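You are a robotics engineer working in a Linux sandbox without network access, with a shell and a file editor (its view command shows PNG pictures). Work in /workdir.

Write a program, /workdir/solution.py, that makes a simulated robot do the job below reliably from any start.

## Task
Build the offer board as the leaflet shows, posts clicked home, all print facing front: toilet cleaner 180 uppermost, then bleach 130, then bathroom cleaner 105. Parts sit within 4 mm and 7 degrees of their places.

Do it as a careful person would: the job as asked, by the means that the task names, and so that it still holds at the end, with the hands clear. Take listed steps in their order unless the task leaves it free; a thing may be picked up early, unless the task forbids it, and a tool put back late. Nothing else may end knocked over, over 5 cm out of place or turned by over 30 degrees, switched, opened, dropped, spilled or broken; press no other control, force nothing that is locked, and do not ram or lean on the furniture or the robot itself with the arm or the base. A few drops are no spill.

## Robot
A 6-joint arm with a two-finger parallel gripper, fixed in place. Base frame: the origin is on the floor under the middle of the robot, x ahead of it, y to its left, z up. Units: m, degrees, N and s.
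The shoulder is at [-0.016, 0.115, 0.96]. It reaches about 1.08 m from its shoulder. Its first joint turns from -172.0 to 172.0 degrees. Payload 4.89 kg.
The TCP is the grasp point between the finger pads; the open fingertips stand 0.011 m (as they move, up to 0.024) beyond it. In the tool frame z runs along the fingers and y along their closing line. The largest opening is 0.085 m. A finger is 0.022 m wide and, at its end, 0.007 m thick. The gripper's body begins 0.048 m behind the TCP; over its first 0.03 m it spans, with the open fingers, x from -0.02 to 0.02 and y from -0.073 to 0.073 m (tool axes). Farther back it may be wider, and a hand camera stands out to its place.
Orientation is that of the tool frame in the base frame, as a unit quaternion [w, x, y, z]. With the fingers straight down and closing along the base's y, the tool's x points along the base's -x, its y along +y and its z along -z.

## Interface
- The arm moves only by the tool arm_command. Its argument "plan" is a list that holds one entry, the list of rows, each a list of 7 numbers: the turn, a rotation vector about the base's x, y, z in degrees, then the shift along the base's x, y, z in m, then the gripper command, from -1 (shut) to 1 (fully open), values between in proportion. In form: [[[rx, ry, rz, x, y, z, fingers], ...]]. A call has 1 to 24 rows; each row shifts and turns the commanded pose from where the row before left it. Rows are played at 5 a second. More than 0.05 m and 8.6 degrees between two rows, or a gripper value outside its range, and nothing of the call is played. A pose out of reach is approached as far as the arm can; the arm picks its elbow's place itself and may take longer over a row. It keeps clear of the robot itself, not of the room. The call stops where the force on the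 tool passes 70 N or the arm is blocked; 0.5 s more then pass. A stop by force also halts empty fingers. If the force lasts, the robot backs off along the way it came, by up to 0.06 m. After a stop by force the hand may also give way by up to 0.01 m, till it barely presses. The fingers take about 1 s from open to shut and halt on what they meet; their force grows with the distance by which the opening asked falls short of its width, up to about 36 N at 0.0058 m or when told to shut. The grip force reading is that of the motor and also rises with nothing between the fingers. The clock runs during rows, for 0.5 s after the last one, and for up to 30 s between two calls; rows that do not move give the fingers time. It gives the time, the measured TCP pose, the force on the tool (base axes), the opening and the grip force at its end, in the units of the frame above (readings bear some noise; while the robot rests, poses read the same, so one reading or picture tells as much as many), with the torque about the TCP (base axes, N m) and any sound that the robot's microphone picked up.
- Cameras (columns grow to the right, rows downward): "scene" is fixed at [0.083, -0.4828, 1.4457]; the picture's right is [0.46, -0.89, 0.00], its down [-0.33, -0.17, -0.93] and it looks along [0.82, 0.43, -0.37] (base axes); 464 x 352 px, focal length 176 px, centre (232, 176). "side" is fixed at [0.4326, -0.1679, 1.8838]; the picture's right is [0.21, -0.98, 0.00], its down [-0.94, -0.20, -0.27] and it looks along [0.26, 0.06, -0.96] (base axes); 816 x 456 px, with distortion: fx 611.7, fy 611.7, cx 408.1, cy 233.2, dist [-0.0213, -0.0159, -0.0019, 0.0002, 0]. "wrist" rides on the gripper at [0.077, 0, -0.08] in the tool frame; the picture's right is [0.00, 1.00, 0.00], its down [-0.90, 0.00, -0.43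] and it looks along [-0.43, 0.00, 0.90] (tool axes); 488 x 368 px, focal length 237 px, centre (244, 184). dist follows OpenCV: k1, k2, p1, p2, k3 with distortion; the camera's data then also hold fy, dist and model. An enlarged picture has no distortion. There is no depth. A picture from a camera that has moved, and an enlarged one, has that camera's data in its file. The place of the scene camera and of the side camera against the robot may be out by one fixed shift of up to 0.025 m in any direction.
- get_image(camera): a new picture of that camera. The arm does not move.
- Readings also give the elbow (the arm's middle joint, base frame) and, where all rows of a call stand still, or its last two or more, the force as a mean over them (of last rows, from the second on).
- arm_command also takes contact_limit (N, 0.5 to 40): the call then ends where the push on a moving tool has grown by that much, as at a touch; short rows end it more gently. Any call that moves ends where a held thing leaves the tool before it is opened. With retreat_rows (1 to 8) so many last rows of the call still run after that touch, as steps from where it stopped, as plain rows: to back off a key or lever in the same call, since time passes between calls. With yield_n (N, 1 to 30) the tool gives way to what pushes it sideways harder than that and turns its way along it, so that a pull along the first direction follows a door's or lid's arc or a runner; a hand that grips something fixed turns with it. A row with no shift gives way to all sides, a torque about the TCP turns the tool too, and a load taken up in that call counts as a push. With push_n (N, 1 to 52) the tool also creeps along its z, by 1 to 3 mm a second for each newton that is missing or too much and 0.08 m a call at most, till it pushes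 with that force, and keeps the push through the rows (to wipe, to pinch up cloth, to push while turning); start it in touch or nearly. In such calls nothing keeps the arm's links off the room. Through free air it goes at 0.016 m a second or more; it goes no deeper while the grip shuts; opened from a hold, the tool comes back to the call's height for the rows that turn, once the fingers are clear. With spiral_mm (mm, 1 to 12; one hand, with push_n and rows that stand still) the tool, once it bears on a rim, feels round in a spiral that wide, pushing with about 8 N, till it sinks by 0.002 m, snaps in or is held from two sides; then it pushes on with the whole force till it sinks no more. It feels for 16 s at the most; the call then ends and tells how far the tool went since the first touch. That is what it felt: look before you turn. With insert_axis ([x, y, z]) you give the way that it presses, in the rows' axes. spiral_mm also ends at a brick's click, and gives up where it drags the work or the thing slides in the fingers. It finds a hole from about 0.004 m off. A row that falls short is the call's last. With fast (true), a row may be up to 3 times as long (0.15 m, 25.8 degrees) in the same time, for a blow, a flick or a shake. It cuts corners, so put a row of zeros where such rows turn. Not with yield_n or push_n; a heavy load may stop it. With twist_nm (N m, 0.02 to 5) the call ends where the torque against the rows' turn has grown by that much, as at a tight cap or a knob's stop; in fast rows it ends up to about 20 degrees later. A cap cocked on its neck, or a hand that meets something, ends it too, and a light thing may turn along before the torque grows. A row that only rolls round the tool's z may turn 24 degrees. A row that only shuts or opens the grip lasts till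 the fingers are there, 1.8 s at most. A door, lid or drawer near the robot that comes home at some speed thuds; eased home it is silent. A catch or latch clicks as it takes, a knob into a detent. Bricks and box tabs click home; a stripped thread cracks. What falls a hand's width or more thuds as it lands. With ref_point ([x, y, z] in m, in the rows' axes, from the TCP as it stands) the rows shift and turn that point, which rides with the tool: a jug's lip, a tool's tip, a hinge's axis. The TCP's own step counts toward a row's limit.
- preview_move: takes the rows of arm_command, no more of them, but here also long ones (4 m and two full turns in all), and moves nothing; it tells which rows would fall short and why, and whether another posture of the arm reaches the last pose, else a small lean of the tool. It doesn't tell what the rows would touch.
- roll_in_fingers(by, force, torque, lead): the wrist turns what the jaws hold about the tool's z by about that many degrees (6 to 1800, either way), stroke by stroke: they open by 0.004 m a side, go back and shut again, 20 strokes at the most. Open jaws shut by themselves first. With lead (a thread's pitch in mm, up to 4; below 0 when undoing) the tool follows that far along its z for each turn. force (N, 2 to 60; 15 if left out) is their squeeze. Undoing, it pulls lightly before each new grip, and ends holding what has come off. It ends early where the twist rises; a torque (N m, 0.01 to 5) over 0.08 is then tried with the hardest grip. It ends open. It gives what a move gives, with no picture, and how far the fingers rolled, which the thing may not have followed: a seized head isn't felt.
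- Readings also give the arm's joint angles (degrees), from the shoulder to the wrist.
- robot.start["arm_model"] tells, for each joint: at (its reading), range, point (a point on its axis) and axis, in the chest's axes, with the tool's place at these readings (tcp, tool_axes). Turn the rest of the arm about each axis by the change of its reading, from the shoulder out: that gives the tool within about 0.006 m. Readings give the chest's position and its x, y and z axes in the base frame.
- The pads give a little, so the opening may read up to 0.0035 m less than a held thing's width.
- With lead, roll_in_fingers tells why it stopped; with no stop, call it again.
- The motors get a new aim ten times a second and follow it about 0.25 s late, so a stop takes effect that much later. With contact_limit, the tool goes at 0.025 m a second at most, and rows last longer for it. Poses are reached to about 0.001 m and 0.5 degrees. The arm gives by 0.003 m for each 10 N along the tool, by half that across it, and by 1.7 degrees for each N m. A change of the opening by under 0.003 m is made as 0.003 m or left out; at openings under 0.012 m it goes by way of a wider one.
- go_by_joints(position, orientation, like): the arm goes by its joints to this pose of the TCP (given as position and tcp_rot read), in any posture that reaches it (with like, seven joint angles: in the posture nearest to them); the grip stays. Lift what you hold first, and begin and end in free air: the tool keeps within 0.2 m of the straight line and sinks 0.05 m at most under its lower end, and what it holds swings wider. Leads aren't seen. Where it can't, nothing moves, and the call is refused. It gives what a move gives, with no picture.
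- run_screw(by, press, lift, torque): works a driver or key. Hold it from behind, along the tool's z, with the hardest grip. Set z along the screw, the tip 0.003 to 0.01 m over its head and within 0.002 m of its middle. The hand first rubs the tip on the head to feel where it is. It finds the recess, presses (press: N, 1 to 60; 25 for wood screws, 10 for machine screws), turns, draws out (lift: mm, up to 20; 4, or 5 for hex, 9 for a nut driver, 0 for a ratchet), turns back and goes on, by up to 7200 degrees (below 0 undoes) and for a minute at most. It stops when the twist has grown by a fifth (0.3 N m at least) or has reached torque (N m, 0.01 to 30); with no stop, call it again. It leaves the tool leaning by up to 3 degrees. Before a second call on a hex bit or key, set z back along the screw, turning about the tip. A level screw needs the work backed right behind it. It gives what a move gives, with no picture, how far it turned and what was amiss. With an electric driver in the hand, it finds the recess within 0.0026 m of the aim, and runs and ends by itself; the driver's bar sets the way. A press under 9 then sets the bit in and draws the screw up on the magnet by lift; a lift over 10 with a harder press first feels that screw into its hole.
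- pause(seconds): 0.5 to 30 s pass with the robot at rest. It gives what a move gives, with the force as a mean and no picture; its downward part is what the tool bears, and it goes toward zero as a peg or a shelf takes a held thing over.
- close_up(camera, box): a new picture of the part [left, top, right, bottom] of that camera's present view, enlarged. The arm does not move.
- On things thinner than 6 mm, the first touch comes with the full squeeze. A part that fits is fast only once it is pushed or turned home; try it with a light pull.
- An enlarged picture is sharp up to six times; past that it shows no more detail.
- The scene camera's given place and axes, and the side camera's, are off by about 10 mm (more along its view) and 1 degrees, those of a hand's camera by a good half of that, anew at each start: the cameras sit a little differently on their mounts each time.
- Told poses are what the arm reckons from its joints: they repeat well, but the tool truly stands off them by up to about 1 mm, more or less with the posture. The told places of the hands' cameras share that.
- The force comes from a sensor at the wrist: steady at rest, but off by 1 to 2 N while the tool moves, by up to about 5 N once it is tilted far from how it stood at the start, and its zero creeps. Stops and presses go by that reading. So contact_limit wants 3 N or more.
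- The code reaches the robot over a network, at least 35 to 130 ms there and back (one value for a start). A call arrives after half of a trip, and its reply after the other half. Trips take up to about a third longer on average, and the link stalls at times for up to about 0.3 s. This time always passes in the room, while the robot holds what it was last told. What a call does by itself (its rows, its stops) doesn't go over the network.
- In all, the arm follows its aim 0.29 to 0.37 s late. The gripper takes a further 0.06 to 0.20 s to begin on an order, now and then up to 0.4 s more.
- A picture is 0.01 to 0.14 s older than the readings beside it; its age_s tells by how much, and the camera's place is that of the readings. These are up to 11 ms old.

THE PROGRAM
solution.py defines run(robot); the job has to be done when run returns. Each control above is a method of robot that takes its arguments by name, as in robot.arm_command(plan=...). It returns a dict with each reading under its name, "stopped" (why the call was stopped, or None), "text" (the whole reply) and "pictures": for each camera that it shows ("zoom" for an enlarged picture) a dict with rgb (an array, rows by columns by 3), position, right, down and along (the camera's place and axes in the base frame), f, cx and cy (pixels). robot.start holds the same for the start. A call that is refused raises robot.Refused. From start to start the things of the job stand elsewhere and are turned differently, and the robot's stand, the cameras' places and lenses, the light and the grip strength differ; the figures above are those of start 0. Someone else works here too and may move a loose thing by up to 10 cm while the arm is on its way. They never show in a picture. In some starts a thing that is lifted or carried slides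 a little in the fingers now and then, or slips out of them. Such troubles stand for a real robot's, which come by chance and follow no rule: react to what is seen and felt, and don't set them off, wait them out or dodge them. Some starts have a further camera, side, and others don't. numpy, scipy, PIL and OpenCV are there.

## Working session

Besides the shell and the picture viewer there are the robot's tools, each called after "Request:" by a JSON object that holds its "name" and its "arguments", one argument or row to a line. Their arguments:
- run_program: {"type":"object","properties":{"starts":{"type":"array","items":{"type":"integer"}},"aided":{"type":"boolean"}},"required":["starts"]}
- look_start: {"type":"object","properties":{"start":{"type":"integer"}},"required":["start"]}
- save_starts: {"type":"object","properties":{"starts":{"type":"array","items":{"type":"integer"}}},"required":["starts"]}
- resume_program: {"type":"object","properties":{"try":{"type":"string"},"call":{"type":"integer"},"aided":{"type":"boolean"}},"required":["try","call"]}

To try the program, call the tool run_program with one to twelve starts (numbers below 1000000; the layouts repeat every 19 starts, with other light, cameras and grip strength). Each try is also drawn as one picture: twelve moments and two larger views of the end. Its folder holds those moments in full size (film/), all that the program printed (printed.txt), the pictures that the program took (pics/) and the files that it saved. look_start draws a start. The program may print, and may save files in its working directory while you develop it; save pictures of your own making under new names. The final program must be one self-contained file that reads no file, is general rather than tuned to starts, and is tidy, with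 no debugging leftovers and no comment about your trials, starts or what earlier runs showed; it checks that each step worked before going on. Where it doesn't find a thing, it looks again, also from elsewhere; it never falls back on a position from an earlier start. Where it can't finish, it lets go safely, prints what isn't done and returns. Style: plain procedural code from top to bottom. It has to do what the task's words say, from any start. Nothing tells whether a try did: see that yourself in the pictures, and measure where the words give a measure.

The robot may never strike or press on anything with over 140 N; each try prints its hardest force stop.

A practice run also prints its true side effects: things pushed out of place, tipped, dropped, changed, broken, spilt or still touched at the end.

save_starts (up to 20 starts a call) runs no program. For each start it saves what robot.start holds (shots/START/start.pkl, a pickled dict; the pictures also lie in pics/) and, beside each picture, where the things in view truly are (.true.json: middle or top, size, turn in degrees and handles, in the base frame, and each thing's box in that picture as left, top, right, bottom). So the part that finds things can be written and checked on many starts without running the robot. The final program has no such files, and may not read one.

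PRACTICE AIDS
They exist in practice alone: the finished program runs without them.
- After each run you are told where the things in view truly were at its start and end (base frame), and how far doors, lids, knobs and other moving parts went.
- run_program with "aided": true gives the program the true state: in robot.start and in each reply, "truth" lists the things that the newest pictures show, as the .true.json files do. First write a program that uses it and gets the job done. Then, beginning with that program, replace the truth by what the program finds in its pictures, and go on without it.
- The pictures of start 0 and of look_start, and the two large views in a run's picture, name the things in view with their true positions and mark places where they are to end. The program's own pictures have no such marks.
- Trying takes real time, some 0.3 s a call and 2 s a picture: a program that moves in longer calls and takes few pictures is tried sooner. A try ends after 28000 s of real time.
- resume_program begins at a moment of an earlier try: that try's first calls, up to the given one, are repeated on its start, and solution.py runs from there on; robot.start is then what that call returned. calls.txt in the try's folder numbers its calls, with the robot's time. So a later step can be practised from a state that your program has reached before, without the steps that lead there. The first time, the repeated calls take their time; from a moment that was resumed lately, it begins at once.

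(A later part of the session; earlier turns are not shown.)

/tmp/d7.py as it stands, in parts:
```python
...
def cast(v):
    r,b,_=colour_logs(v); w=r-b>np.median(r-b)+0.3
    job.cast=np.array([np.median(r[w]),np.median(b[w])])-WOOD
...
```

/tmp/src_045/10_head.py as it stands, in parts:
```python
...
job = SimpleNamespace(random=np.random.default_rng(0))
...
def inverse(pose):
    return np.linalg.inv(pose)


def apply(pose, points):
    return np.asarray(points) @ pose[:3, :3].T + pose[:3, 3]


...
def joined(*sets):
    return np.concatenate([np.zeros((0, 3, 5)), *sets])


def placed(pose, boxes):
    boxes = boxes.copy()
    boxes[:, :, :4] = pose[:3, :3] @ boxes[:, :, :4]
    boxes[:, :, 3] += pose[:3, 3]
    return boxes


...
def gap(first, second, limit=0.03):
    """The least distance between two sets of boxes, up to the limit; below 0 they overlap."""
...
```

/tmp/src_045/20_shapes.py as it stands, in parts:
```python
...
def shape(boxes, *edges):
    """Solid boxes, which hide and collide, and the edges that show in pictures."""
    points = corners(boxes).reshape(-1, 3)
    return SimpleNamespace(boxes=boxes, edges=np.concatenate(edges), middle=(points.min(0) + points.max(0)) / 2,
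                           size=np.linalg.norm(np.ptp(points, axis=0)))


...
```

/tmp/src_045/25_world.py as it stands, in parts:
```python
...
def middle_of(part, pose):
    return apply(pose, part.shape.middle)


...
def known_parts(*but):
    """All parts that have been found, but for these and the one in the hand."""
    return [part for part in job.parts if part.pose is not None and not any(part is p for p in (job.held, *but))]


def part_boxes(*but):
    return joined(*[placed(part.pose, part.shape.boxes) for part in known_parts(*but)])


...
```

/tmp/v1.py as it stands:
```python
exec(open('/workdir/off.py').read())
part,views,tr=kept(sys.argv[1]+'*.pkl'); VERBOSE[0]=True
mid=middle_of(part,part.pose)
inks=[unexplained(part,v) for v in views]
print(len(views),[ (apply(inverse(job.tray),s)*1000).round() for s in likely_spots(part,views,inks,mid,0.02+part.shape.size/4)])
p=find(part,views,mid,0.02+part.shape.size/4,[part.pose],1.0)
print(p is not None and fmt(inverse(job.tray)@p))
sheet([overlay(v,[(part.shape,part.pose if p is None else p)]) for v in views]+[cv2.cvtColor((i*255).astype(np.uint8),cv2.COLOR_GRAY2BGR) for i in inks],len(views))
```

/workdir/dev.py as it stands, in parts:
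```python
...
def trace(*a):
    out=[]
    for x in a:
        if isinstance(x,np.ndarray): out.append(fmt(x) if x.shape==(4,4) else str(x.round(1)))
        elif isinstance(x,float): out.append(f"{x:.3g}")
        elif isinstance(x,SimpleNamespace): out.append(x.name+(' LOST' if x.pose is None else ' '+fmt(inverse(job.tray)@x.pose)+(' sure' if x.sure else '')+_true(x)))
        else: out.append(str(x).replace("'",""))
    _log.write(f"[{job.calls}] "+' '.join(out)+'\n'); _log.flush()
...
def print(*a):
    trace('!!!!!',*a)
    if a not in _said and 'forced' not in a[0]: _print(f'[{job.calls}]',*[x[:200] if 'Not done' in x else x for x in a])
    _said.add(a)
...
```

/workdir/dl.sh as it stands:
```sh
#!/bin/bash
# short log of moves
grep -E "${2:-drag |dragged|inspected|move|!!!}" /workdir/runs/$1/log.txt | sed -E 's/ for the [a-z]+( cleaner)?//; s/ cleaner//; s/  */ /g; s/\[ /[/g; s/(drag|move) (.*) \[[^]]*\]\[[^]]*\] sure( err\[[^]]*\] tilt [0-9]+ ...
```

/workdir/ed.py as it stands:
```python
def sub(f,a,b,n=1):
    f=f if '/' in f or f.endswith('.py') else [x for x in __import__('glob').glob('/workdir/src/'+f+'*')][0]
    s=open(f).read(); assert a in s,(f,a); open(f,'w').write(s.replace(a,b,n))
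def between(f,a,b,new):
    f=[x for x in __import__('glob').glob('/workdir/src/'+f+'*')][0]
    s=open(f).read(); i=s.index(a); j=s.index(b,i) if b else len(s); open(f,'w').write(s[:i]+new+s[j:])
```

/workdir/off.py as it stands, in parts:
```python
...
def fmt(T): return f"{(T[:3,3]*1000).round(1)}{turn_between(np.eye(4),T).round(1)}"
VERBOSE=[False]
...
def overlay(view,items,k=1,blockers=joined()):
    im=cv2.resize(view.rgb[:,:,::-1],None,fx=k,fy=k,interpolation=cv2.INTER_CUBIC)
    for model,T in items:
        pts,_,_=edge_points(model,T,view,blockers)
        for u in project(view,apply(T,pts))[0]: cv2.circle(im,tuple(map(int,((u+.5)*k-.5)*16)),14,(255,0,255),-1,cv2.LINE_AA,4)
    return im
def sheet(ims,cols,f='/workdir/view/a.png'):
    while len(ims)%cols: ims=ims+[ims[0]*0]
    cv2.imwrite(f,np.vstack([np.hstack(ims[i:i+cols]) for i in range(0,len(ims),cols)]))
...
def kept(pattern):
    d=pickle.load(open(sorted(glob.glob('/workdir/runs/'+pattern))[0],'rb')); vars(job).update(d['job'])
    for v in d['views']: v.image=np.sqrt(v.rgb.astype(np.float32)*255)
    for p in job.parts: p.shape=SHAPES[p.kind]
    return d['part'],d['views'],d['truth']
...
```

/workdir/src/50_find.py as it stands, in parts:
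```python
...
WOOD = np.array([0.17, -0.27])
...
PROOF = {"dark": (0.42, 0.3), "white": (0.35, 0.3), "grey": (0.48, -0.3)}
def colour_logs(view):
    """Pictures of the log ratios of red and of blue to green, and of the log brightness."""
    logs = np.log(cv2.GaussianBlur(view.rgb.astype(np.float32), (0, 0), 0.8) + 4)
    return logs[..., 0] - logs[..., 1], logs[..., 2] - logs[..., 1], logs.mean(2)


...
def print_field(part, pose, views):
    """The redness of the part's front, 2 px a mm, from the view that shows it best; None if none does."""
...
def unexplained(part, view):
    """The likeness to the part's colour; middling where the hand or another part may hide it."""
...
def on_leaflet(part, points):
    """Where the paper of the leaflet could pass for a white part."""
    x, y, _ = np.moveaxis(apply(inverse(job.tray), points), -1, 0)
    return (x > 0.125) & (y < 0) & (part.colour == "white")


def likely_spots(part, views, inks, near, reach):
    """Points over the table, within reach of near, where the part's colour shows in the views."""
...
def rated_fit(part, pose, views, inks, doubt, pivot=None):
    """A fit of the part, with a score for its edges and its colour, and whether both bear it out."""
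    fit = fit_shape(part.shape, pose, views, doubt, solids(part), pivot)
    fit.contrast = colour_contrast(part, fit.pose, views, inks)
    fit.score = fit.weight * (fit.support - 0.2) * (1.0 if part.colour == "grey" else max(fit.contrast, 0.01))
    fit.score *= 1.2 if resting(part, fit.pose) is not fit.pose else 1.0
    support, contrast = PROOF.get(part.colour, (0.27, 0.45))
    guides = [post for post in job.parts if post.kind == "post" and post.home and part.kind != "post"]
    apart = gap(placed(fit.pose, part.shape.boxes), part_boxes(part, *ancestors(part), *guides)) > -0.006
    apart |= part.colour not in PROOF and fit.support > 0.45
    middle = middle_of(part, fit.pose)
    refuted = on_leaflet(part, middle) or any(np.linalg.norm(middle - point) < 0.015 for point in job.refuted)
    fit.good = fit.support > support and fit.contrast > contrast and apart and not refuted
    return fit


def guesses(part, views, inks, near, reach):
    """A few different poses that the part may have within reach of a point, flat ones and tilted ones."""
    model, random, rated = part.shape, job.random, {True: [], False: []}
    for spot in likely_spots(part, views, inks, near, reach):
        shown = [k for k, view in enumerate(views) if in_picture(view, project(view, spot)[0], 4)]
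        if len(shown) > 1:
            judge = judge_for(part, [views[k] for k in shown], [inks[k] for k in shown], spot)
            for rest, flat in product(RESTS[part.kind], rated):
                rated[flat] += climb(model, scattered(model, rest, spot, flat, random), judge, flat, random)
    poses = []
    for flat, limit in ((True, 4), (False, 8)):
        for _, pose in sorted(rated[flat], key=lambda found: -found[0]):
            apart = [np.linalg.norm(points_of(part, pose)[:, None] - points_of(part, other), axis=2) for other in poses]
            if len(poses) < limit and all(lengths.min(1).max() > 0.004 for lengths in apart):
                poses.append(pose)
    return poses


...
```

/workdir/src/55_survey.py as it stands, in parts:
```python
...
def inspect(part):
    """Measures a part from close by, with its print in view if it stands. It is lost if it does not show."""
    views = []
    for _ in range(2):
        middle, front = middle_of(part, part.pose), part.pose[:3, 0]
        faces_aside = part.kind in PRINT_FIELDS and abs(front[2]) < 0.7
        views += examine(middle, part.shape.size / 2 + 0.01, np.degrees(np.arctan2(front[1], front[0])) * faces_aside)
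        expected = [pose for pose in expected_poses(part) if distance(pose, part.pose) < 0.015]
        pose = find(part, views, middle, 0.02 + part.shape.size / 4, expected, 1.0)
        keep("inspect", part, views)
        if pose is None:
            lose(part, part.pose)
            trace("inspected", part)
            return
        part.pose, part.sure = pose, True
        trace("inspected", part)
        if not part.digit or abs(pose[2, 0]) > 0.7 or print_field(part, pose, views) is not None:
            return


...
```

```bash
cd /workdir && for r in 113 116; do ./dl.sh 045_start$r "DROPPED|post LOST|!!!|find (left|right) post|seen (left|right) post" | tail -22; ls runs/045_start$r/k*search*; ls runs/045_start$r | grep -v pkl; done
```

```text
[97] DROPPED at 3 of 13 [58.4 -271.7 147.9]
[97] !!!!! right post: forced drop
[98] ===== right post LOST
[106] find right post [0.15/-0.11/-5, 0.11/-0.01/-6, 0.18/-0.10/-2, 0.25/0.73/4, 0.28/0.46/7, 0.25/0.56/5, 0.23/0.49/3, 0.56/0.48/31, 0.57/0
[106] seen right post LOST
[120] find right post [0.12/0.04/-6, 0.12/-0.04/-5, 0.11/0.05/-10, 0.28/0.78/7, 0.32/0.84/9, 0.43/0.81/13, 0.44/0.79/13, 0.29/0.65/7, 0.41/0
[120] seen right post LOST
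[139] find right post [0.17/0.01/-3, 0.15/-0.07/-5, 0.15/-0.09/-5, 0.33/0.29/9, 0.32/0.30/8, 0.37/0.30/17, 0.29/0.19/6, 0.36/0.29/12, 0.22/0
[139] seen right post LOST
[139] !!!!! right post: it is nowhere to be seen
[140] ===== right post LOST
[147] find right post [0.15/-0.10/-4, 0.11/-0.04/-7, 0.18/-0.13/-2, 0.22/0.54/2, 0.26/0.45/5, 0.26/0.52/6, 0.21/0.20/1, 0.49/0.78/25, 0.63/0
[147] seen right post [184.4 -260.7 -8.8][87. 37.1 -31.4]
[151] find right post [0.42/0.69/15]
[151] inspected right post LOST
[151] find right post [0.29/0.80/7, 0.33/0.44/12, 0.28/0.44/7, 0.27/0.45/6, 0.54/0.44/29, 0.64/0.64/38, 0.53/0.62/27, 0.56/0.64/31]
[165] find right post [0.14/0.03/-5, 0.13/-0.04/-4, 0.11/0.00/-11, 0.28/0.85/7, 0.41/0.80/11, 0.28/0.85/6, 0.36/0.75/9, 0.53/0.59/16, 0.26/0
[165] seen right post LOST
[184] find right post [0.20/0.00/0, 0.14/-0.06/-6, 0.15/-0.08/-6, 0.26/0.38/5, 0.24/0.38/4, 0.27/0.47/5, 0.26/0.48/5, 0.32/0.34/12, 0.39/0.3
[184] seen right post LOST
[184] !!!!! right post: it is nowhere to be seen
[186] !!!!! Not done: right post is not in place, bathroom panel is not in place, figure 1 is not in place, figure 0 for the bathroom cleane
runs/045_start113/k0106_search.pkl
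runs/045_start113/k0120_search.pkl
runs/045_start113/k0139_search.pkl
runs/045_start113/k0147_search.pkl
runs/045_start113/k0165_search.pkl
runs/045_start113/k0184_search.pkl
calls.txt
film
film.png
log.txt
pics
printed.txt
solution.py
[89] seen left post LOST
[108] find left post [0.25/0.13/4, 0.18/-0.11/-2, 0.45/0.33/16, 0.40/0.35/16, 0.50/0.27/22, 0.45/0.35/25, 0.42/0.37/21, 0.46/0.29/18, 0.51/0
[108] seen left post [-251. 626.5 -23. ][69.2 69.3 -69.2]
[116] find left post [0.22/-0.07/2, 0.32/0.14/13, 0.19/0.12/-1, 0.24/-0.01/5, 0.22/-0.06/2, 0.21/0.10/1, 0.20/0.23/0, 0.23/-0.12/3, 0.25/0.0
[116] inspected left post LOST
[116] find left post [0.47/0.36/20, 0.44/0.38/16, 0.50/0.32/24, 0.26/0.40/8, 0.35/0.39/12, 0.28/0.40/6, 0.35/0.31/10, 0.44/0.35/24]
[116] !!!!! left post: it is nowhere to be seen
[117] ===== left post LOST
[124] find left post [0.00/0.00/-0, 0.00/0.00/-0, 0.24/-0.10/4, 0.17/0.07/-3, 0.16/0.05/-4, 0.29/-0.30/6, 0.38/0.19/14, 0.18/-0.05/-2, 0.18/
[124] seen left post LOST
[137] find left post [0.39/0.10/15, 0.14/-0.02/-6, 0.28/0.55/11, 0.28/0.55/9, 0.30/0.59/9, 0.32/0.46/11, 0.34/0.30/6, 0.40/0.37/10, 0.43/0.2
[137] seen left post LOST
[156] find left post [0.28/0.16/6, 0.18/-0.12/-2, 0.41/0.39/18, 0.39/0.38/13, 0.43/0.32/17, 0.36/0.37/17, 0.53/0.28/24, 0.42/0.34/17, 0.37/0
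[156] seen left post [-251.1 626.7 -41.5][64.6 65.2 -72.1]
[164] find left post [0.21/-0.06/2, 0.24/0.20/3, 0.22/-0.03/3, 0.21/-0.01/1, 0.22/-0.04/2, 0.22/-0.01/2, 0.20/0.14/-0, 0.16/0.19/-3, 0.18/0.
[164] inspected left post LOST
[164] find left post [0.35/0.36/14, 0.50/0.31/21, 0.49/0.27/22, 0.31/0.38/13, 0.52/0.29/25, 0.36/0.40/12, 0.26/0.37/5, 0.41/0.33/18]
[171] find left post [0.22/-0.09/3, 0.17/0.20/-3, 0.16/0.16/-5, 0.20/0.01/0, 0.17/0.08/-4, 0.28/0.21/7, 0.20/0.08/-0, 0.20/0.09/0, 0.17/0.00
[171] inspected left post LOST
[171] find left post [0.36/0.40/14, 0.44/0.32/16, 0.50/0.27/22, 0.37/0.43/18, 0.49/0.29/22, 0.53/0.28/24, 0.34/0.37/11, 0.31/0.30/8]
[171] !!!!! left post: it is nowhere to be seen
[174] !!!!! Not done: left post is not in place, right post is not in place, bathroom panel is not in place, figure 1 is not in place, figur
runs/045_start116/k0076_search.pkl
runs/045_start116/k0089_search.pkl
runs/045_start116/k0108_search.pkl
runs/045_start116/k0124_search.pkl
runs/045_start116/k0137_search.pkl
runs/045_start116/k0156_search.pkl
calls.txt
film
film.png
log.txt
pics
printed.txt
solution.py
```

```bash
cd /workdir && ./dl.sh 045_start116 "DROPPED"; cat > /tmp/s2.py <<'E'
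exec(open('/workdir/off.py').read())
ims=[]
for pat in sys.argv[1:]:
    pat,_,idx=pat.partition(':')
    part,views,tr=kept(pat+'*.pkl')
    idx=[int(i) for i in idx.split(',')] if idx else range(min(3,len(views)))
    ims+=[views[i].rgb[:,:,::-1].copy() for i in idx]
    print(len(views),[ (t['name'],(apply(inverse(job.tray),t['centre'])*1000).round(),t.get('tilt')) for t in tr or [] if 'post' in t['name'] and 'cap' not in t['name']])
sheet(ims,3)
E
python /tmp/s2.py 045_start113/k0106 045_start116/k0076
```

```text
[68] DROPPED at 1 of 18 [60.7 -225.2 162.3]
3 []
3 []
```

View /workdir/view/a.png

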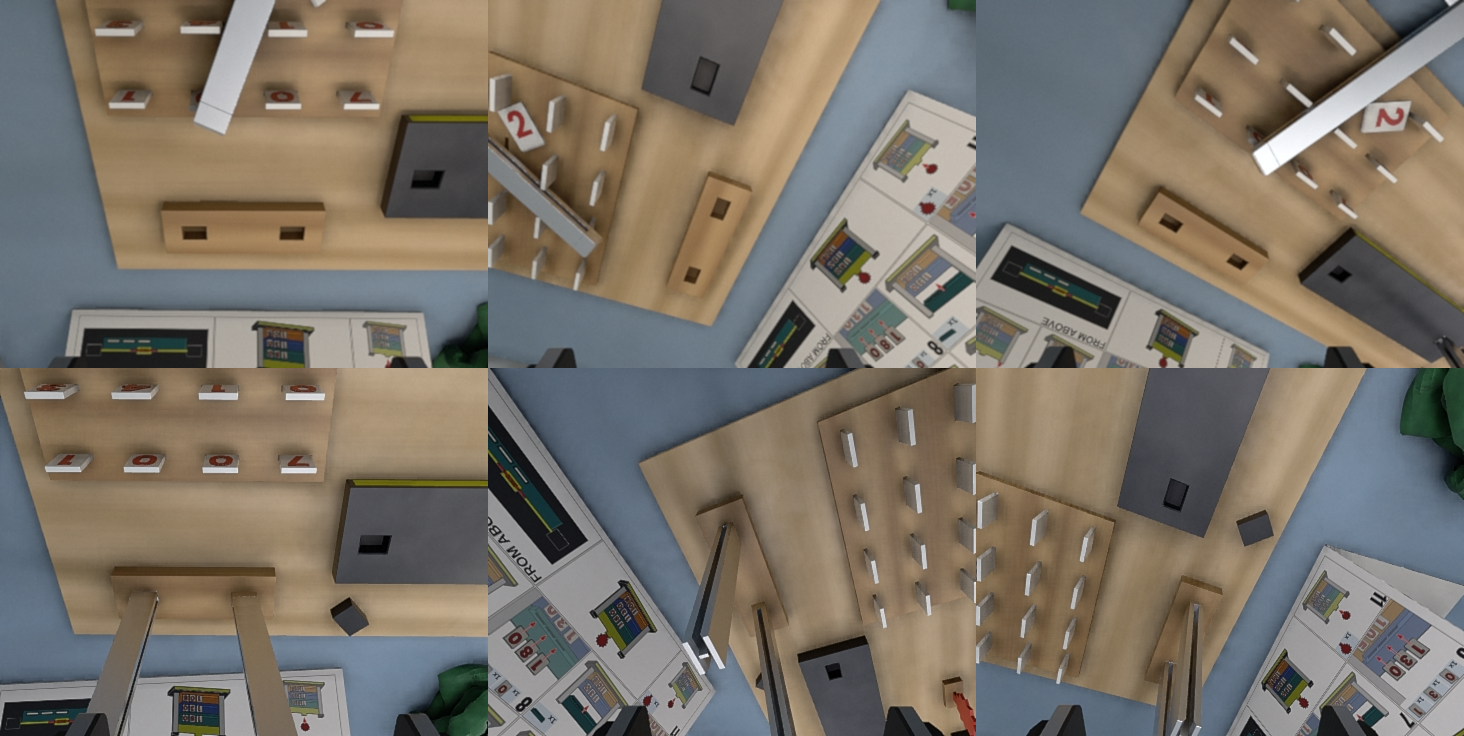

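```bash
cd /workdir && cat > /tmp/v2.py <<'E'
exec(open('/workdir/off.py').read())
part,views,tr=kept(sys.argv[1]+'*.pkl'); VERBOSE[0]=True
near=part.last_seen.copy(); near[2]=job.tray[2,3]-0.012; reach=float(sys.argv[2]) if len(sys.argv)>2 else 0.2
inks=[unexplained(part,v) for v in views]
print(len(views),[ (apply(inverse(job.tray),s)*1000).round() for s in likely_spots(part,views,inks,near,reach)])
fits=[rated_fit(part,p,views,inks,(2,2,2,4,4,4)) for p in guesses(part,views,inks,near,reach)]
for f in fits: print(f'{f.support:.2f} {f.contrast:.2f} {f.score:.0f} w{f.weight:.0f}',f.good,fmt(inverse(job.tray)@f.pose),(apply(inverse(job.tray),middle_of(part,f.pose))*1000).round(), round(gap(placed(f.pose,part.shape.boxes),part_boxes(part))*1000))
p=max(fits,key=lambda f:f.score).pose
vs=views[:3]
sheet([overlay(v,[(part.shape,p)]) for v in vs]+[cv2.cvtColor((i*255).astype(np.uint8),cv2.COLOR_GRAY2BGR) for i in inks[:3]],len(vs))
E
python /tmp/v2.py 045_start116/k0076; python /tmp/v2.py 045_start113/k0120 1;  python /tmp/v2.py 045_start113/k0106
```

```text
3 [array([ 170., -180.,  -21.]), array([ 20., -30.,  10.]), array([ 170., -261.,  -21.]), array([-34., -57.,  10.]), array([ 170., -336.,  -21.])]
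0.31 0.41 10 w89 False [ 203.7 -323.8  -29.5][-69.9  64.9  76.6] [ 193. -217.  -22.] 30
0.31 0.41 10 w89 False [ 203.9 -323.5  -29.4][-69.7  65.1  77. ] [ 193. -217.  -22.] 30
0.34 0.51 12 w84 False [ 206.  -433.3  -16.3][-73.7  69.8  69.3] [ 201. -326.  -22.] 30
0.31 0.41 9 w86 False [ 171.  -140.3  -13.5][92.9  2.1  9.1] [ 184. -247.  -19.] 30
0.35 0.45 12 w83 False [ 197.7 -325.7  -23.8][-43.9 103.7 103.8] [ 191. -218.  -26.] 30
0.38 0.31 17 w94 False [ 176.4 -320.    24.7][-88.3  60.4  46.3] [ 179. -215.    1.] 30
0.30 0.43 9 w86 False [ 186.9 -326.5  -11.3][-45.8 106.7  96.4] [ 185. -219.  -23.] 30
0.31 0.29 11 w97 False [ 181.2 -322.8   13.4][-76.6  73.2  62.5] [ 182. -216.   -2.] 30
7 [array([-142.,  378.,  -12.]), array([ 170., -363.,  -21.]), array([-37., 387., -12.]), array([ 137., -138.,  -21.]), array([  92., -552.,  -21.])]
0.28 0.78 7 w85 False [ 202.4 -445.8  -25. ][-71.2  64.6  70.4] [ 197. -338.  -22.] 30
0.32 0.84 9 w77 False [ 198.2 -259.4  -23. ][ 70.7  65.9 -68.7] [ 196. -367.  -21.] 30
0.43 0.81 13 w54 False [ 196.3 -261.1  -15.2][90.6  3.6 -3.5] [ 196. -369.  -16.] 30
0.44 0.79 13 w54 False [ 196.4 -260.4  -15.3][90.3  2.9 -3.2] [ 196. -368.  -16.] 30
0.29 0.65 7 w78 False [ 166.6 -254.3    4.5][ 93.8 -25.1  31.8] [ 178. -361.   -6.] 30
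0.41 0.82 12 w57 False [ 185.6 -258.2  -12.6][ 83.4  43.  -40.3] [ 188. -366.  -15.] 30
0.21 0.32 1 w90 False [ 221.8 -480.9  -42.2][-60.7  72.5 119.6] [ 182. -385.  -13.] 30
0.33 0.78 10 w76 False [ 174.4 -253.9    0.8][ 90.2 -15.7  16.1] [ 175. -362.   -1.] 30
3 [array([ 155., -153.,  -21.]), array([-139., -261.,   -3.]), array([ 143., -294.,  -21.]), array([  98., -405.,  -12.]), array([ -1., -81.,  10.])]
0.25 0.73 4 w89 False [ 185.9 -248.9  -13.1][92.5 -3.2  6.2] [ 190. -356.  -18.] 30
0.28 0.46 7 w89 False [192.2 -85.3 -14. ][93.1 -0.3  1.2] [ 193. -193.  -20.] 30
0.25 0.56 5 w79 False [ 191.7 -132.4  -19.7][90.1 -2.7  2.6] [ 192. -240.  -20.] 30
0.23 0.49 3 w80 False [ 192.4 -337.5  -21.5][ -3.8 125.  126.4] [ 192. -230.  -20.] 30
0.56 0.48 31 w85 False [-246.8 -213.1  -25.1][28.4 70.  -1.6] [-151. -254.    2.] -22
0.57 0.63 32 w85 False [-248.9 -216.6  -19.6][ 15.7  74.7 -19.1] [-153. -258.    7.] -16
0.57 0.63 32 w85 False [-248.9 -216.5  -19.8][ 15.4  74.7 -19.5] [-153. -258.    7.] -16
0.29 0.54 7 w86 False [ 192.7 -140.9  -19.5][ 82.7 -35.2  33.2] [ 189. -249.  -16.] 30
```

View /workdir/view/a.png

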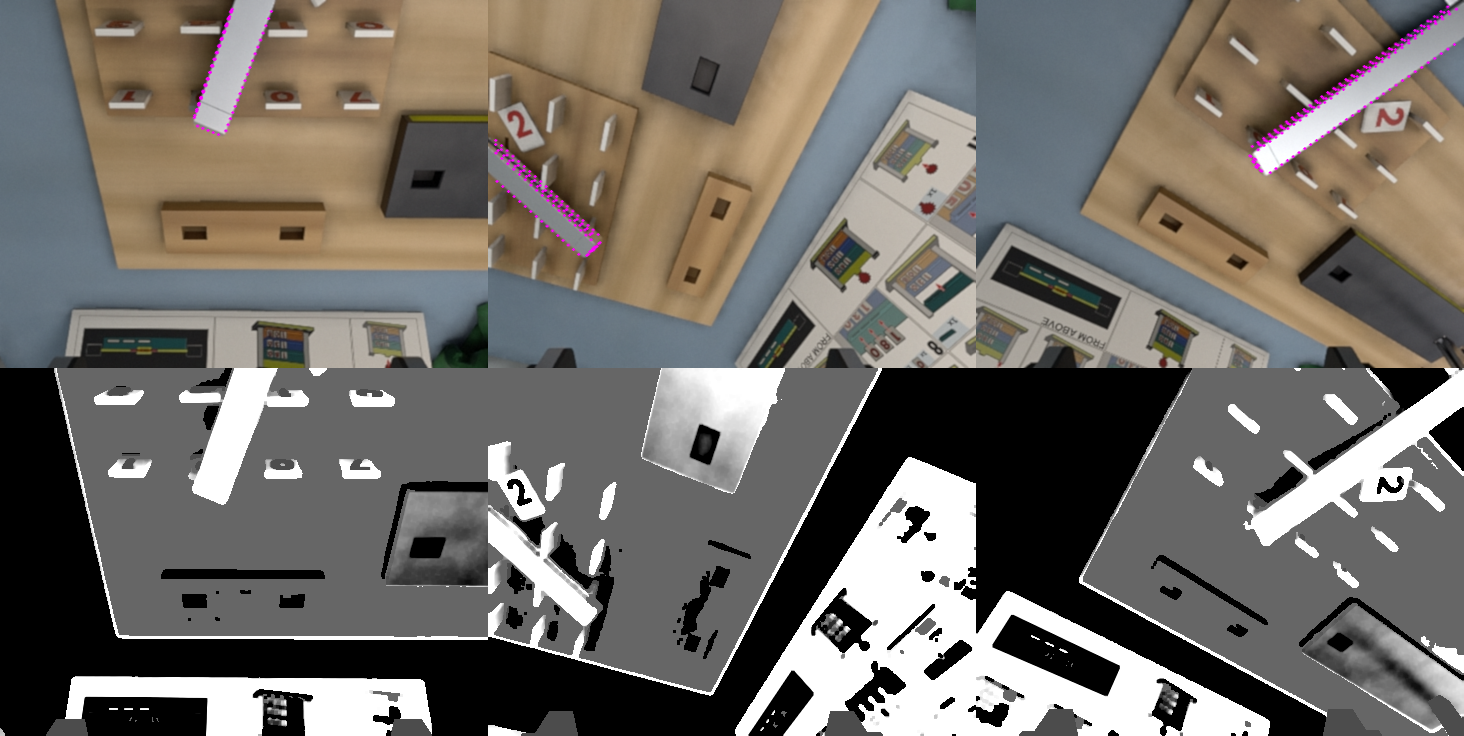

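```bash
cd /workdir && cat > /tmp/e1.py <<'E'
exec(open('/workdir/ed.py').read())
sub('50','''    """Where the paper of the leaflet could pass for a white part."""''','''    """Where the paper of the leaflet could pass for a white or grey part."""''')
sub('50','''    return (x > 0.125) & (y < 0) & (part.colour == "white")''','''    return (x > 0.125) & (y < 0) & (part.colour in ("white", "grey"))''')
sub('50','''    apart |= part.colour not in PROOF and fit.support > 0.45
''','''    if part.kind not in ("tile", "cap") and fit.support > support + (0.05 if part.kind == "post" else 0.18):
        twins = [placed(other.pose, other.shape.boxes) for other in known_parts(part) if other.colour == part.colour]
        apart = gap(placed(fit.pose, part.shape.boxes), joined(*twins)) > -0.006
''')
sub('50','''    for spot in likely_spots(part, views, inks, near, reach):
''','''    mirrors = part.kind == "post"  # A standing post mirrors the tray, so its colour does not give it away.
    for spot in likely_spots(part, views, inks, near, reach) + [near] * mirrors:
''')
sub('55','''        part.pose, part.sure = pose, True
        trace("inspected", part)
        if not part.digit or abs(pose[2, 0]) > 0.7 or print_field(part, pose, views) is not None:
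            return''','''        part.pose, part.sure = pose, True
        trace("inspected", part)
        legible = not part.digit or abs(pose[2, 0]) > 0.7 or print_field(part, pose, views) is not None
        if legible and np.linalg.norm(middle_of(part, pose) - middle) < 0.03:
            return''')
E
python /tmp/e1.py; python /tmp/v2.py 045_start113/k0106;  python /tmp/v2.py 045_start116/k0076
```

```text
3 [array([-139., -261.,   -3.]), array([  98., -405.,  -12.]), array([ -1., -81.,  10.]), array([ 122., -183.,  -21.]), array([ -82., -285.,   -3.])]
0.18 0.20 -2 w77 False [-232.6 -224.7   -7.3][73.2 54.7 54.9] [-131. -259.   -1.] -17
0.25 0.24 3 w70 False [ -31.8 -289.6   -0.2][-119.1   12.9  113.1] [-135. -258.   -4.] -21
0.34 0.26 10 w74 False [-270.9 -209.2  -11. ][ 17.9  84.8 -16.9] [-172. -250.   -4.] -16
0.27 0.19 5 w74 False [-252.  -220.4  -10.4][18.  85.3 -9.1] [-149. -253.   -5.] -21
0.58 0.62 32 w85 True [-248.9 -216.5  -19.9][ 15.8  74.6 -19. ] [-153. -258.    6.] -16
0.63 0.64 37 w86 True [-248.6 -216.8  -20.7][ 19.2  73.1 -13.8] [-153. -257.    6.] -17
0.52 0.56 30 w92 False [-241.5 -209.3  -36.6][29.8 63.  -0.5] [-150. -253.    1.] -24
0.32 0.39 10 w82 False [-247.5 -212.9  -17.6][48.8 61.9 27.2] [-150. -252.    5.] -23
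3 [array([ 20., -30.,  10.]), array([-34., -57.,  10.]), array([ 101., -381.,  -12.]), array([-121., -240.,   -3.]), array([ 17., -90.,  10.])]
0.34 0.25 9 w66 False [-35.2  70.4  27.9][ 78.4  76.8 -64.2] [-37. -35.   7.] -22
0.35 0.23 8 w56 False [-36.1  74.9  20.1][ 76.   72.6 -64.6] [-37. -32.   7.] -16
0.35 -0.01 13 w90 False [  52.9 -227.3   -3.6][ -5.8  -5.2 -23.2] [  46. -215.  103.] 30
0.34 0.01 13 w93 False [  53.6 -227.2   -4.5][ -5.6  -5.4 -24.5] [  46. -215.  102.] 30
0.62 0.14 36 w87 True [  59.5 -225.5   -8.9][-6.6 -4.1 -1.2] [  52. -213.   98.] 30
0.62 0.15 36 w87 True [  59.5 -225.4   -9.5][ -6.4  10.1 178.5] [  52. -213.   97.] 30
0.62 0.15 37 w87 True [  59.5 -225.4   -9.4][ -6.4  10.1 178.1] [  52. -213.   97.] 30
0.38 0.05 11 w58 False [ 32.9  70.5 -14.3][ 78.9  45.  -49. ] [ 31. -37.  -9.] -25
```

View /workdir/view/a.png

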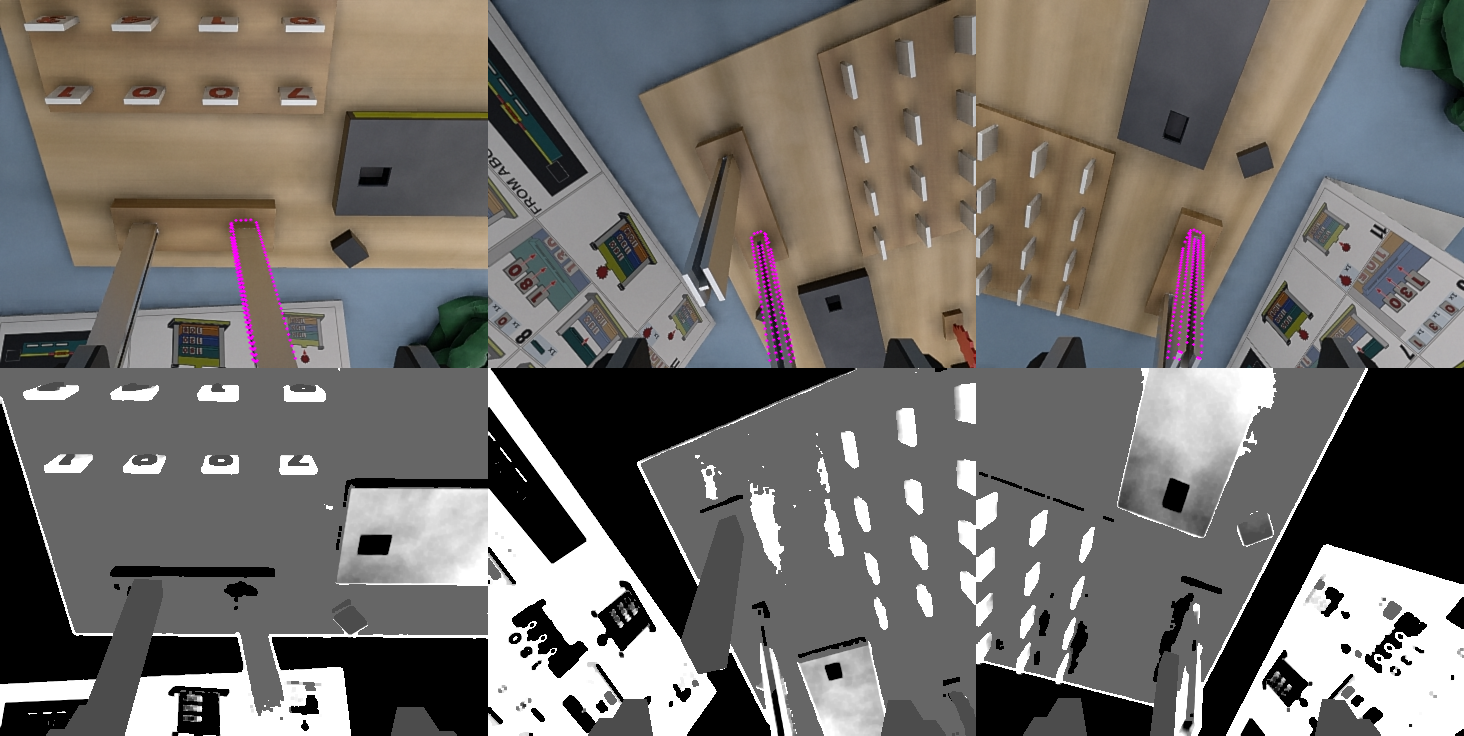

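```bash
cd /workdir && grep -nE "figure 5|before grip|gripped" runs/045_start119/log.txt | grep -A60 DROPPED -m1 | head -0; awk '/figure 5.*forced/{f=1} f' runs/045_start119/log.txt | grep -E "inspected|move|!!!|before grip|gripped|drag" | sed -E 's/ for the [a-z]+( cleaner)?//; s/  */ /g' | cut -c1-210 | head -40
```

```text
[183] !!!!! figure 5: forced drop
[191] inspected figure 5 [-37.3 -48.1 2.2][ 69.3 -69.3 69.3] sure err[ 83. -90. 23.] tilt 90/90
[191] move figure 5 [-37.3 -48.1 2.2][ 69.3 -69.3 69.3] sure err[ 83. -90. 23.] tilt 90/90 10.8 [23.3 7.6 20. ][-52.4 -90.7 90.7] to [-100. 250. -20.][ 69.3 -69.3 69.3]
[193] before grip 0.374 0.103 0.671 [-0.2 4.4 -1.1][-0.2 0. 0. ] other 0.642 [0.1 4.8 3.4][-0.1 0. -0. ]
[193] !!!!! figure 5: it is no longer where it was
[201] inspected figure 5 LOST
[208] inspected figure 5 [-37.4 -49.1 2.2][ 69.3 -69.3 69.3] sure err[ 83. -91. 23.] tilt 90/90
[208] move figure 5 [-37.4 -49.1 2.2][ 69.3 -69.3 69.3] sure err[ 83. -91. 23.] tilt 90/90 11 [22.1 10.7 20. ][ 84.9 -35.2 -35.2] to [-120. 205. -20.][127.3 -0. 127.3]
[211] before grip 0.476 0.364 2.7 [ 0. 2.5 -0.9][ 0.1 0. -0. ] other 2.97 [ 0. 2.6 -4.6][ 0.1 -0. -0. ]
[213] gripped 0 [-2.6 3.6 0.6] [-0.3 -0.4 0.1][-0.1 -0.3 0.1]
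[214] !!!!! figure 5: the fingers did not close on it as expected
[225] inspected figure 5 LOST
[232] inspected figure 5 [-37.2 -51.1 2.2][ 69.3 -69.3 69.3] sure err[ 83. -93. 23.] tilt 90/90
[232] move figure 5 [-37.2 -51.1 2.2][ 69.3 -69.3 69.3] sure err[ 83. -93. 23.] tilt 90/90 11.2 [23.3 7.6 20. ][-52.4 -90.7 90.7] to [-100. 250. -20.][ 69.3 -69.3 69.3]
[234] before grip 0.404 0.092 0.704 [-0.1 4.5 0.3][ 0. -0. 0.] other 0.721 [0.2 4.8 0.3][ 0. -0. 0.]
[234] !!!!! figure 5: it is no longer where it was
[242] inspected figure 5 LOST
[249] inspected figure 5 [-37.3 -77.5 2.2][-69.3 -69.3 -69.3] sure err[ 83. -79. 23.] tilt 90/90
[249] move figure 5 [-37.3 -77.5 2.2][-69.3 -69.3 -69.3] sure err[ 83. -79. 23.] tilt 90/90 11.1 [23.3 -7.6 20. ][-80.9 -46.7 46.7] to [-80. 205. -20.][ 0. -90. -0.]
[252] before grip 0.549 0.444 3.42 [-0. -0.3 0.4][ 0.1 0. -0. ] other 3.49 [ 0. -0.3 0.6][ 0.1 -0. -0. ]
[254] gripped 0 [-4.7 2.9 4.4] [ 0.4 0.4 -1.9][-0. 0. -0.1]
[255] !!!!! figure 5: the fingers did not close on it as expected
[267] inspected figure 5 LOST
[274] inspected figure 5 [-37.4 -92.4 3.7][-68.1 -71.3 -71.2] sure err[ 83. -94. 24.] tilt 90/90
[274] move figure 5 [-37.4 -92.4 3.7][-68.1 -71.3 -71.2] sure err[ 83. -94. 24.] tilt 90/90 11.3 [ 20.8 -10.3 20. ][-84.9 -35.2 35.2] to [-80. 205. -20.][ 0. -90. -0.]
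[277] before grip 0.274 0.304 0.506 [ 0.1 -2.1 1.2][ 0. -0. -0.] other 1.69 [ 0.3 -6.8 6.1][-0.2 -0. -0.1]
[277] !!!!! figure 5: it is no longer where it was
[287] inspected figure 5 LOST
[294] inspected figure 5 [-37.3 -49.5 3.8][ 68.1 -71.5 71.3] sure err[ 83. -91. 24.] tilt 90/90
[294] move figure 5 [-37.3 -49.5 3.8][ 68.1 -71.5 71.3] sure err[ 83. -91. 24.] tilt 90/90 11.1 [22.2 7.1 20. ][-52.4 -90.7 90.7] to [-100. 250. -20.][ 69.3 -69.3 69.3]
[296] before grip 0.304 0.0918 0.222 [ 0.1 1.3 -0.6][ 0.1 -0. -0. ] other 0.577 [0.3 6.1 1.3][-0.1 0.1 -0.1]
[296] !!!!! figure 5: it is no longer where it was
[304] inspected figure 5 LOST
[311] inspected figure 5 [-37.3 -49.3 2.2][ 69.3 -69.3 69.3] sure err[ 83. -91. 23.] tilt 90/90
[311] move figure 5 [-37.3 -49.3 2.2][ 69.3 -69.3 69.3] sure err[ 83. -91. 23.] tilt 90/90 12.3 [22.9 3.9 20. ][ 75.7 -58.1 -58.1] to [-100. 210. -20.][-69.3 -69.3 -69.3]
[315] before grip 0.417 0.0573 0.193 [-0. -0.2 -0.4][ 0.1 -0. -0. ] other 0.226 [-0. -0.2 2.6][0.2 0. 0. ]
[315] !!!!! figure 5: it is no longer where it was
[326] inspected figure 5 LOST
[333] inspected figure 5 [-37.2 -48.7 2.2][ 69.3 -69.3 69.3] sure err[ 83. -90. 23.] tilt 90/90
[333] move figure 5 [-37.2 -48.7 2.2][ 69.3 -69.3 69.3] sure err[ 83. -90. 23.] tilt 90/90 11.2 [23.3 7.6 20. ][ 80.9 -46.7 -46.7] to [-120. 205. -20.][127.3 -0. 127.3]
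```

```bash
cd /workdir && grep -B1 -A8 "figure 5.*forced" runs/045_start119/log.txt | cut -c1-200 | head; ls runs/045_start119/k01[89]*; python /tmp/v1.py 045_start119/k0191; cp view/a.png view/b.png; python /tmp/s2.py 045_start119/k0187
```

```text
[183] DROPPED at 21 of 31 [-20.3 -71.1 254.4]
[183] !!!!! figure 5 for the bathroom cleaner: forced drop
[184] ===== figure 5 for the bathroom cleaner LOST
[191] find figure 5 for the bathroom cleaner [0.23/-0.02/0, 0.23/-0.02/0, 0.34/-0.01/0, 0.20/-0.02/0, 0.41/0.34/6, 0.44/0.36/7, 0.44/0.35/7, 0.29/0.26/3, 0.31/0.30/3, 0.32/0.24/2, 0.40/0.35/4, 0.40/0.
[191] inspected figure 5 for the bathroom cleaner [-37.3 -48.1   2.2][ 69.3 -69.3  69.3] sure err[ 83. -90.  23.] tilt 90/90
[191] move figure 5 for the bathroom cleaner [-37.3 -48.1   2.2][ 69.3 -69.3  69.3] sure err[ 83. -90.  23.] tilt 90/90 10.8 [23.3  7.6 20. ][-52.4 -90.7  90.7] to [-100.  250.  -20.][ 69.3 -69.3  69.
[193] before grip 0.374 0.103 0.671 [-0.2  4.4 -1.1][-0.2  0.   0. ] other 0.642 [0.1 4.8 3.4][-0.1  0.  -0. ]
[193] !!!!! figure 5 for the bathroom cleaner: it is no longer where it was
[194] ===== figure 5 for the bathroom cleaner [-37.3 -48.1   2.2][ 69.3 -69.3  69.3] err[ 83. -90.  23.] tilt 90/90
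[201] find figure 5 for the bathroom cleaner [0.39/0.14/2, 0.40/0.14/2, 0.38/0.14/2, 0.36/0.14/3, 0.36/0.15/3, 0.23/0.09/0, 0.35/0.12/1, 0.27/0.11/0, 0.36/-0.01/0]
runs/045_start119/k0191_inspect.pkl
runs/045_start119/k0193_before.pkl
3 [array([-40., -93.,  10.]), array([-40., -63.,  10.])]
find figure 5 for the bathroom cleaner ['0.23/-0.02/0', '0.44/0.36/7', '0.41/0.34/6', '0.33/0.29/4', '0.31/0.26/3', '0.30/0.30/2', '0.36/0.27/2', '0.30/0.29/2', '0.44/0.36/7']
[-37.3 -48.1   2.2][ 69.3 -69.3  69.3]Traceback (most recent call last):
  File "/tmp/s2.py", line 5, in <module>
    part,views,tr=kept(pat+'*.pkl')
                  ~~~~^^^^^^^^^^^^^
  File "<string>", line 29, in kept
IndexError: list index out of range
```

View /workdir/view/b.png

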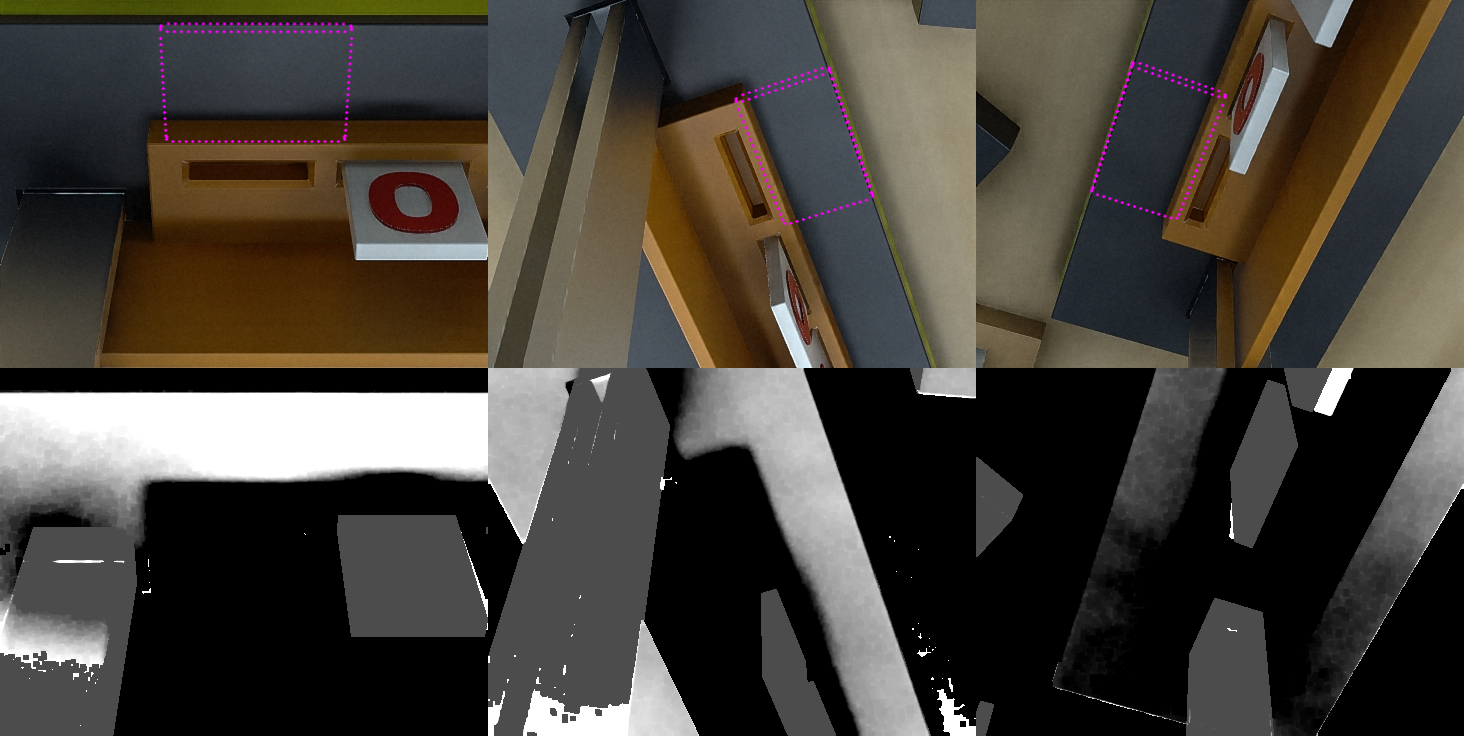

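```bash
cd /workdir && cat > /tmp/x1.py <<'E'
exec(open('/workdir/off.py').read())
import re,collections
for run in ('045_start119','045_start115','045_start110','036_start88'):
    out=[]
    for f in sorted(glob.glob(f'/workdir/runs/{run}/k*.pkl'))[:60:2]:
        part,views,tr=kept(run+'/'+f.split('/')[4])
        for v in views[:2]:
            red,blue,light=colour_logs(v); red,blue=red-job.cast[0],blue-job.cast[1]
            wood=np.hypot(red-WOOD[0],blue-WOOD[1])<0.12
            out.append(f'{np.exp(np.median(light[wood])):.0f}' if wood.mean()>.05 else f'({np.exp(np.median(light)):.0f})')
    print(run,' '.join(out))
real=collections.defaultdict(list);fake=collections.defaultdict(list)
for f in glob.glob('/workdir/runs/03[5-9]*/log.txt')+glob.glob('/workdir/runs/04*/log.txt'):
    L=open(f).read().split('\n')
    for a,b in zip(L,L[1:]):
        m=re.match(r'\[\d+\] inspected (figure|cap).* err\[([^]]*)\]',b)
        if m and ' find ' in a:
            e=np.linalg.norm([float(x) for x in m.group(2).split()])
            fits=[tuple(map(float,x)) for x in re.findall(r'(-?[\d.]+)/(-?[\d.]+)/(-?[\d.]+)',a)]
            best=max(fits,key=lambda x:x[2])
            (real if e<5 else fake)[m.group(1)].append((best[0],best[1],f.split('/')[3][2:].replace('_start','/'),b.split()[0]))
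for k in real:
    r=sorted(real[k]); print(k,'real',len(r),r[:14]); print(' by contrast',sorted(r,key=lambda x:x[1])[:8]); print(k,'far',len(fake[k]),[x for x in sorted(fake[k]) if '119' not in x[2]][:30],[x[:2] for x in sorted(fake[k]) if '119' in x[2]])
E
python /tmp/x1.py
```

```text
045_start119 110 123 104 118 114 125 132 121 103 112 112 (39) 110 (37) 66 112 110 122 104 61 105 111 106 94 66 105 105 116 80 64 95 105 113 100 65 95 112 129 90 68 100 116 115 69 64 97
045_start115 161 143 120 137 144 128 134 143 143 128 119 144 122 105 153 131 142 127 124 (42) 117 96 133 141 123 138 136 (50) 102 147 153 139 113 114 124 (50) 127
045_start110 128 136 113 132 113 127 134 138 127 133 135 130 140 129 132 134 134 124 128 139 138 133 117 105 97 (38) 138 135 112 146 144 104 131 127 120 (39) 115 86 135 133 103
036_start88 134 138 122 156 133 134 147 152 132 131 111 122 111 87 115 168 170 162 114 129 108 130 (61) 129 116 173 147 137 (48) 122 (52) 119 123
cap real 133 [(0.44, 0.91, '6/88', '[40]'), (0.46, 0.63, '7/101', '[761]'), (0.47, 0.83, '7/107', '[898]'), (0.48, 0.78, '6/93', '[653]'), (0.5, 0.84, '6/92', '[49]'), (0.51, 0.78, '5/83', '[40]'), (0.51, 0.87, '6/94', '[60]'), (0.53, 0.78, '6/93', '[674]'), (0.53, 0.84, '5/113', '[61]'), (0.54, 0.74, '7/107', '[61]'), (0.54, 0.75, '5/79', '[40]'), (0.54, 0.76, '5/79', '[47]'), (0.54, 0.9, '5/69', '[54]'), (0.54, 0.9, '5/83', '[47]')]
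 by contrast [(0.58, 0.46, '6/99', '[80]'), (0.62, 0.46, '6/99', '[60]'), (0.62, 0.46, '6/99', '[70]'), (0.58, 0.52, '7/101', '[784]'), (0.46, 0.63, '7/101', '[761]'), (0.56, 0.63, '7/107', '[970]'), (0.58, 0.64, '7/106', '[1067]'), (0.62, 0.65, '7/106', '[1089]')]
cap far 0 [] []
figure real 188 [(0.49, 0.9, '7/107', '[664]'), (0.49, 0.92, '7/107', '[675]'), (0.5, 0.92, '7/107', '[741]'), (0.51, 0.9, '5/119', '[634]'), (0.51, 0.92, '7/107', '[708]'), (0.51, 0.92, '7/107', '[730]'), (0.52, 0.91, '7/107', '[697]'), (0.52, 0.92, '7/107', '[719]'), (0.52, 0.98, '7/103', '[698]'), (0.53, 0.9, '7/107', '[642]'), (0.53, 0.91, '7/107', '[653]'), (0.53, 0.98, '5/115', '[611]'), (0.53, 0.98, '7/103', '[1220]'), (0.53, 0.99, '5/115', '[632]')]
 by contrast [(0.69, 0.47, '5/85', '[274]'), (0.75, 0.5, '5/112', '[397]'), (0.69, 0.51, '6/99', '[440]'), (0.6, 0.52, '6/92', '[722]'), (0.62, 0.53, '6/88', '[261]'), (0.72, 0.54, '7/103', '[425]'), (0.61, 0.55, '5/79', '[353]'), (0.67, 0.55, '7/101', '[402]')]
figure far 55 [(0.32, 0.39, '7/101', '[542]'), (0.34, 0.61, '7/101', '[567]'), (0.34, 0.66, '7/100', '[1466]'), (0.35, 0.36, '7/101', '[524]'), (0.35, 0.41, '7/100', '[617]'), (0.35, 0.49, '7/100', '[1382]'), (0.36, 0.42, '7/100', '[1400]'), (0.36, 0.48, '7/100', '[1368]'), (0.36, 0.5, '7/101', '[575]'), (0.36, 0.51, '7/101', '[559]'), (0.37, 0.38, '7/100', '[1498]'), (0.37, 0.53, '7/101', '[551]'), (0.37, 0.58, '7/100', '[1390]'), (0.37, 0.67, '7/100', '[1443]'), (0.38, 0.5, '7/100', '[1354]'), (0.38, 0.5, '7/100', '[1475]'), (0.39, 0.24, '5/115', '[219]'), (0.39, 0.5, '7/100', '[1332]'), (0.39, 0.64, '7/100', '[1450]'), (0.4, 0.48, '7/100', '[1482]'), (0.4, 0.54, '7/100', '[1324]'), (0.4, 0.59, '7/100', '[1491]'), (0.4, 0.7, '7/100', '[1316]'), (0.41, 0.4, '7/101', '[536]'), (0.41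, 0.66, '7/100', '[594]'), (0.42, 0.43, '7/100', '[1295]'), (0.42, 0.67, '7/100', '[1348]'), (0.43, 0.66, '7/100', '[1376]'), (0.44, 0.43, '7/100', '[1429]'), (0.44, 0.67, '7/100', '[1277]')] [(0.36, 0.34), (0.4, 0.36), (0.4, 0.37), (0.41, 0.34), (0.41, 0.35), (0.41, 0.35), (0.41, 0.36), (0.42, 0.35), (0.43, 0.35), (0.43, 0.36), (0.44, 0.35), (0.44, 0.35), (0.44, 0.36), (0.44, 0.36), (0.44, 0.36), (0.44, 0.36), (0.44, 0.36), (0.45, 0.36), (0.46, 0.38)]
```

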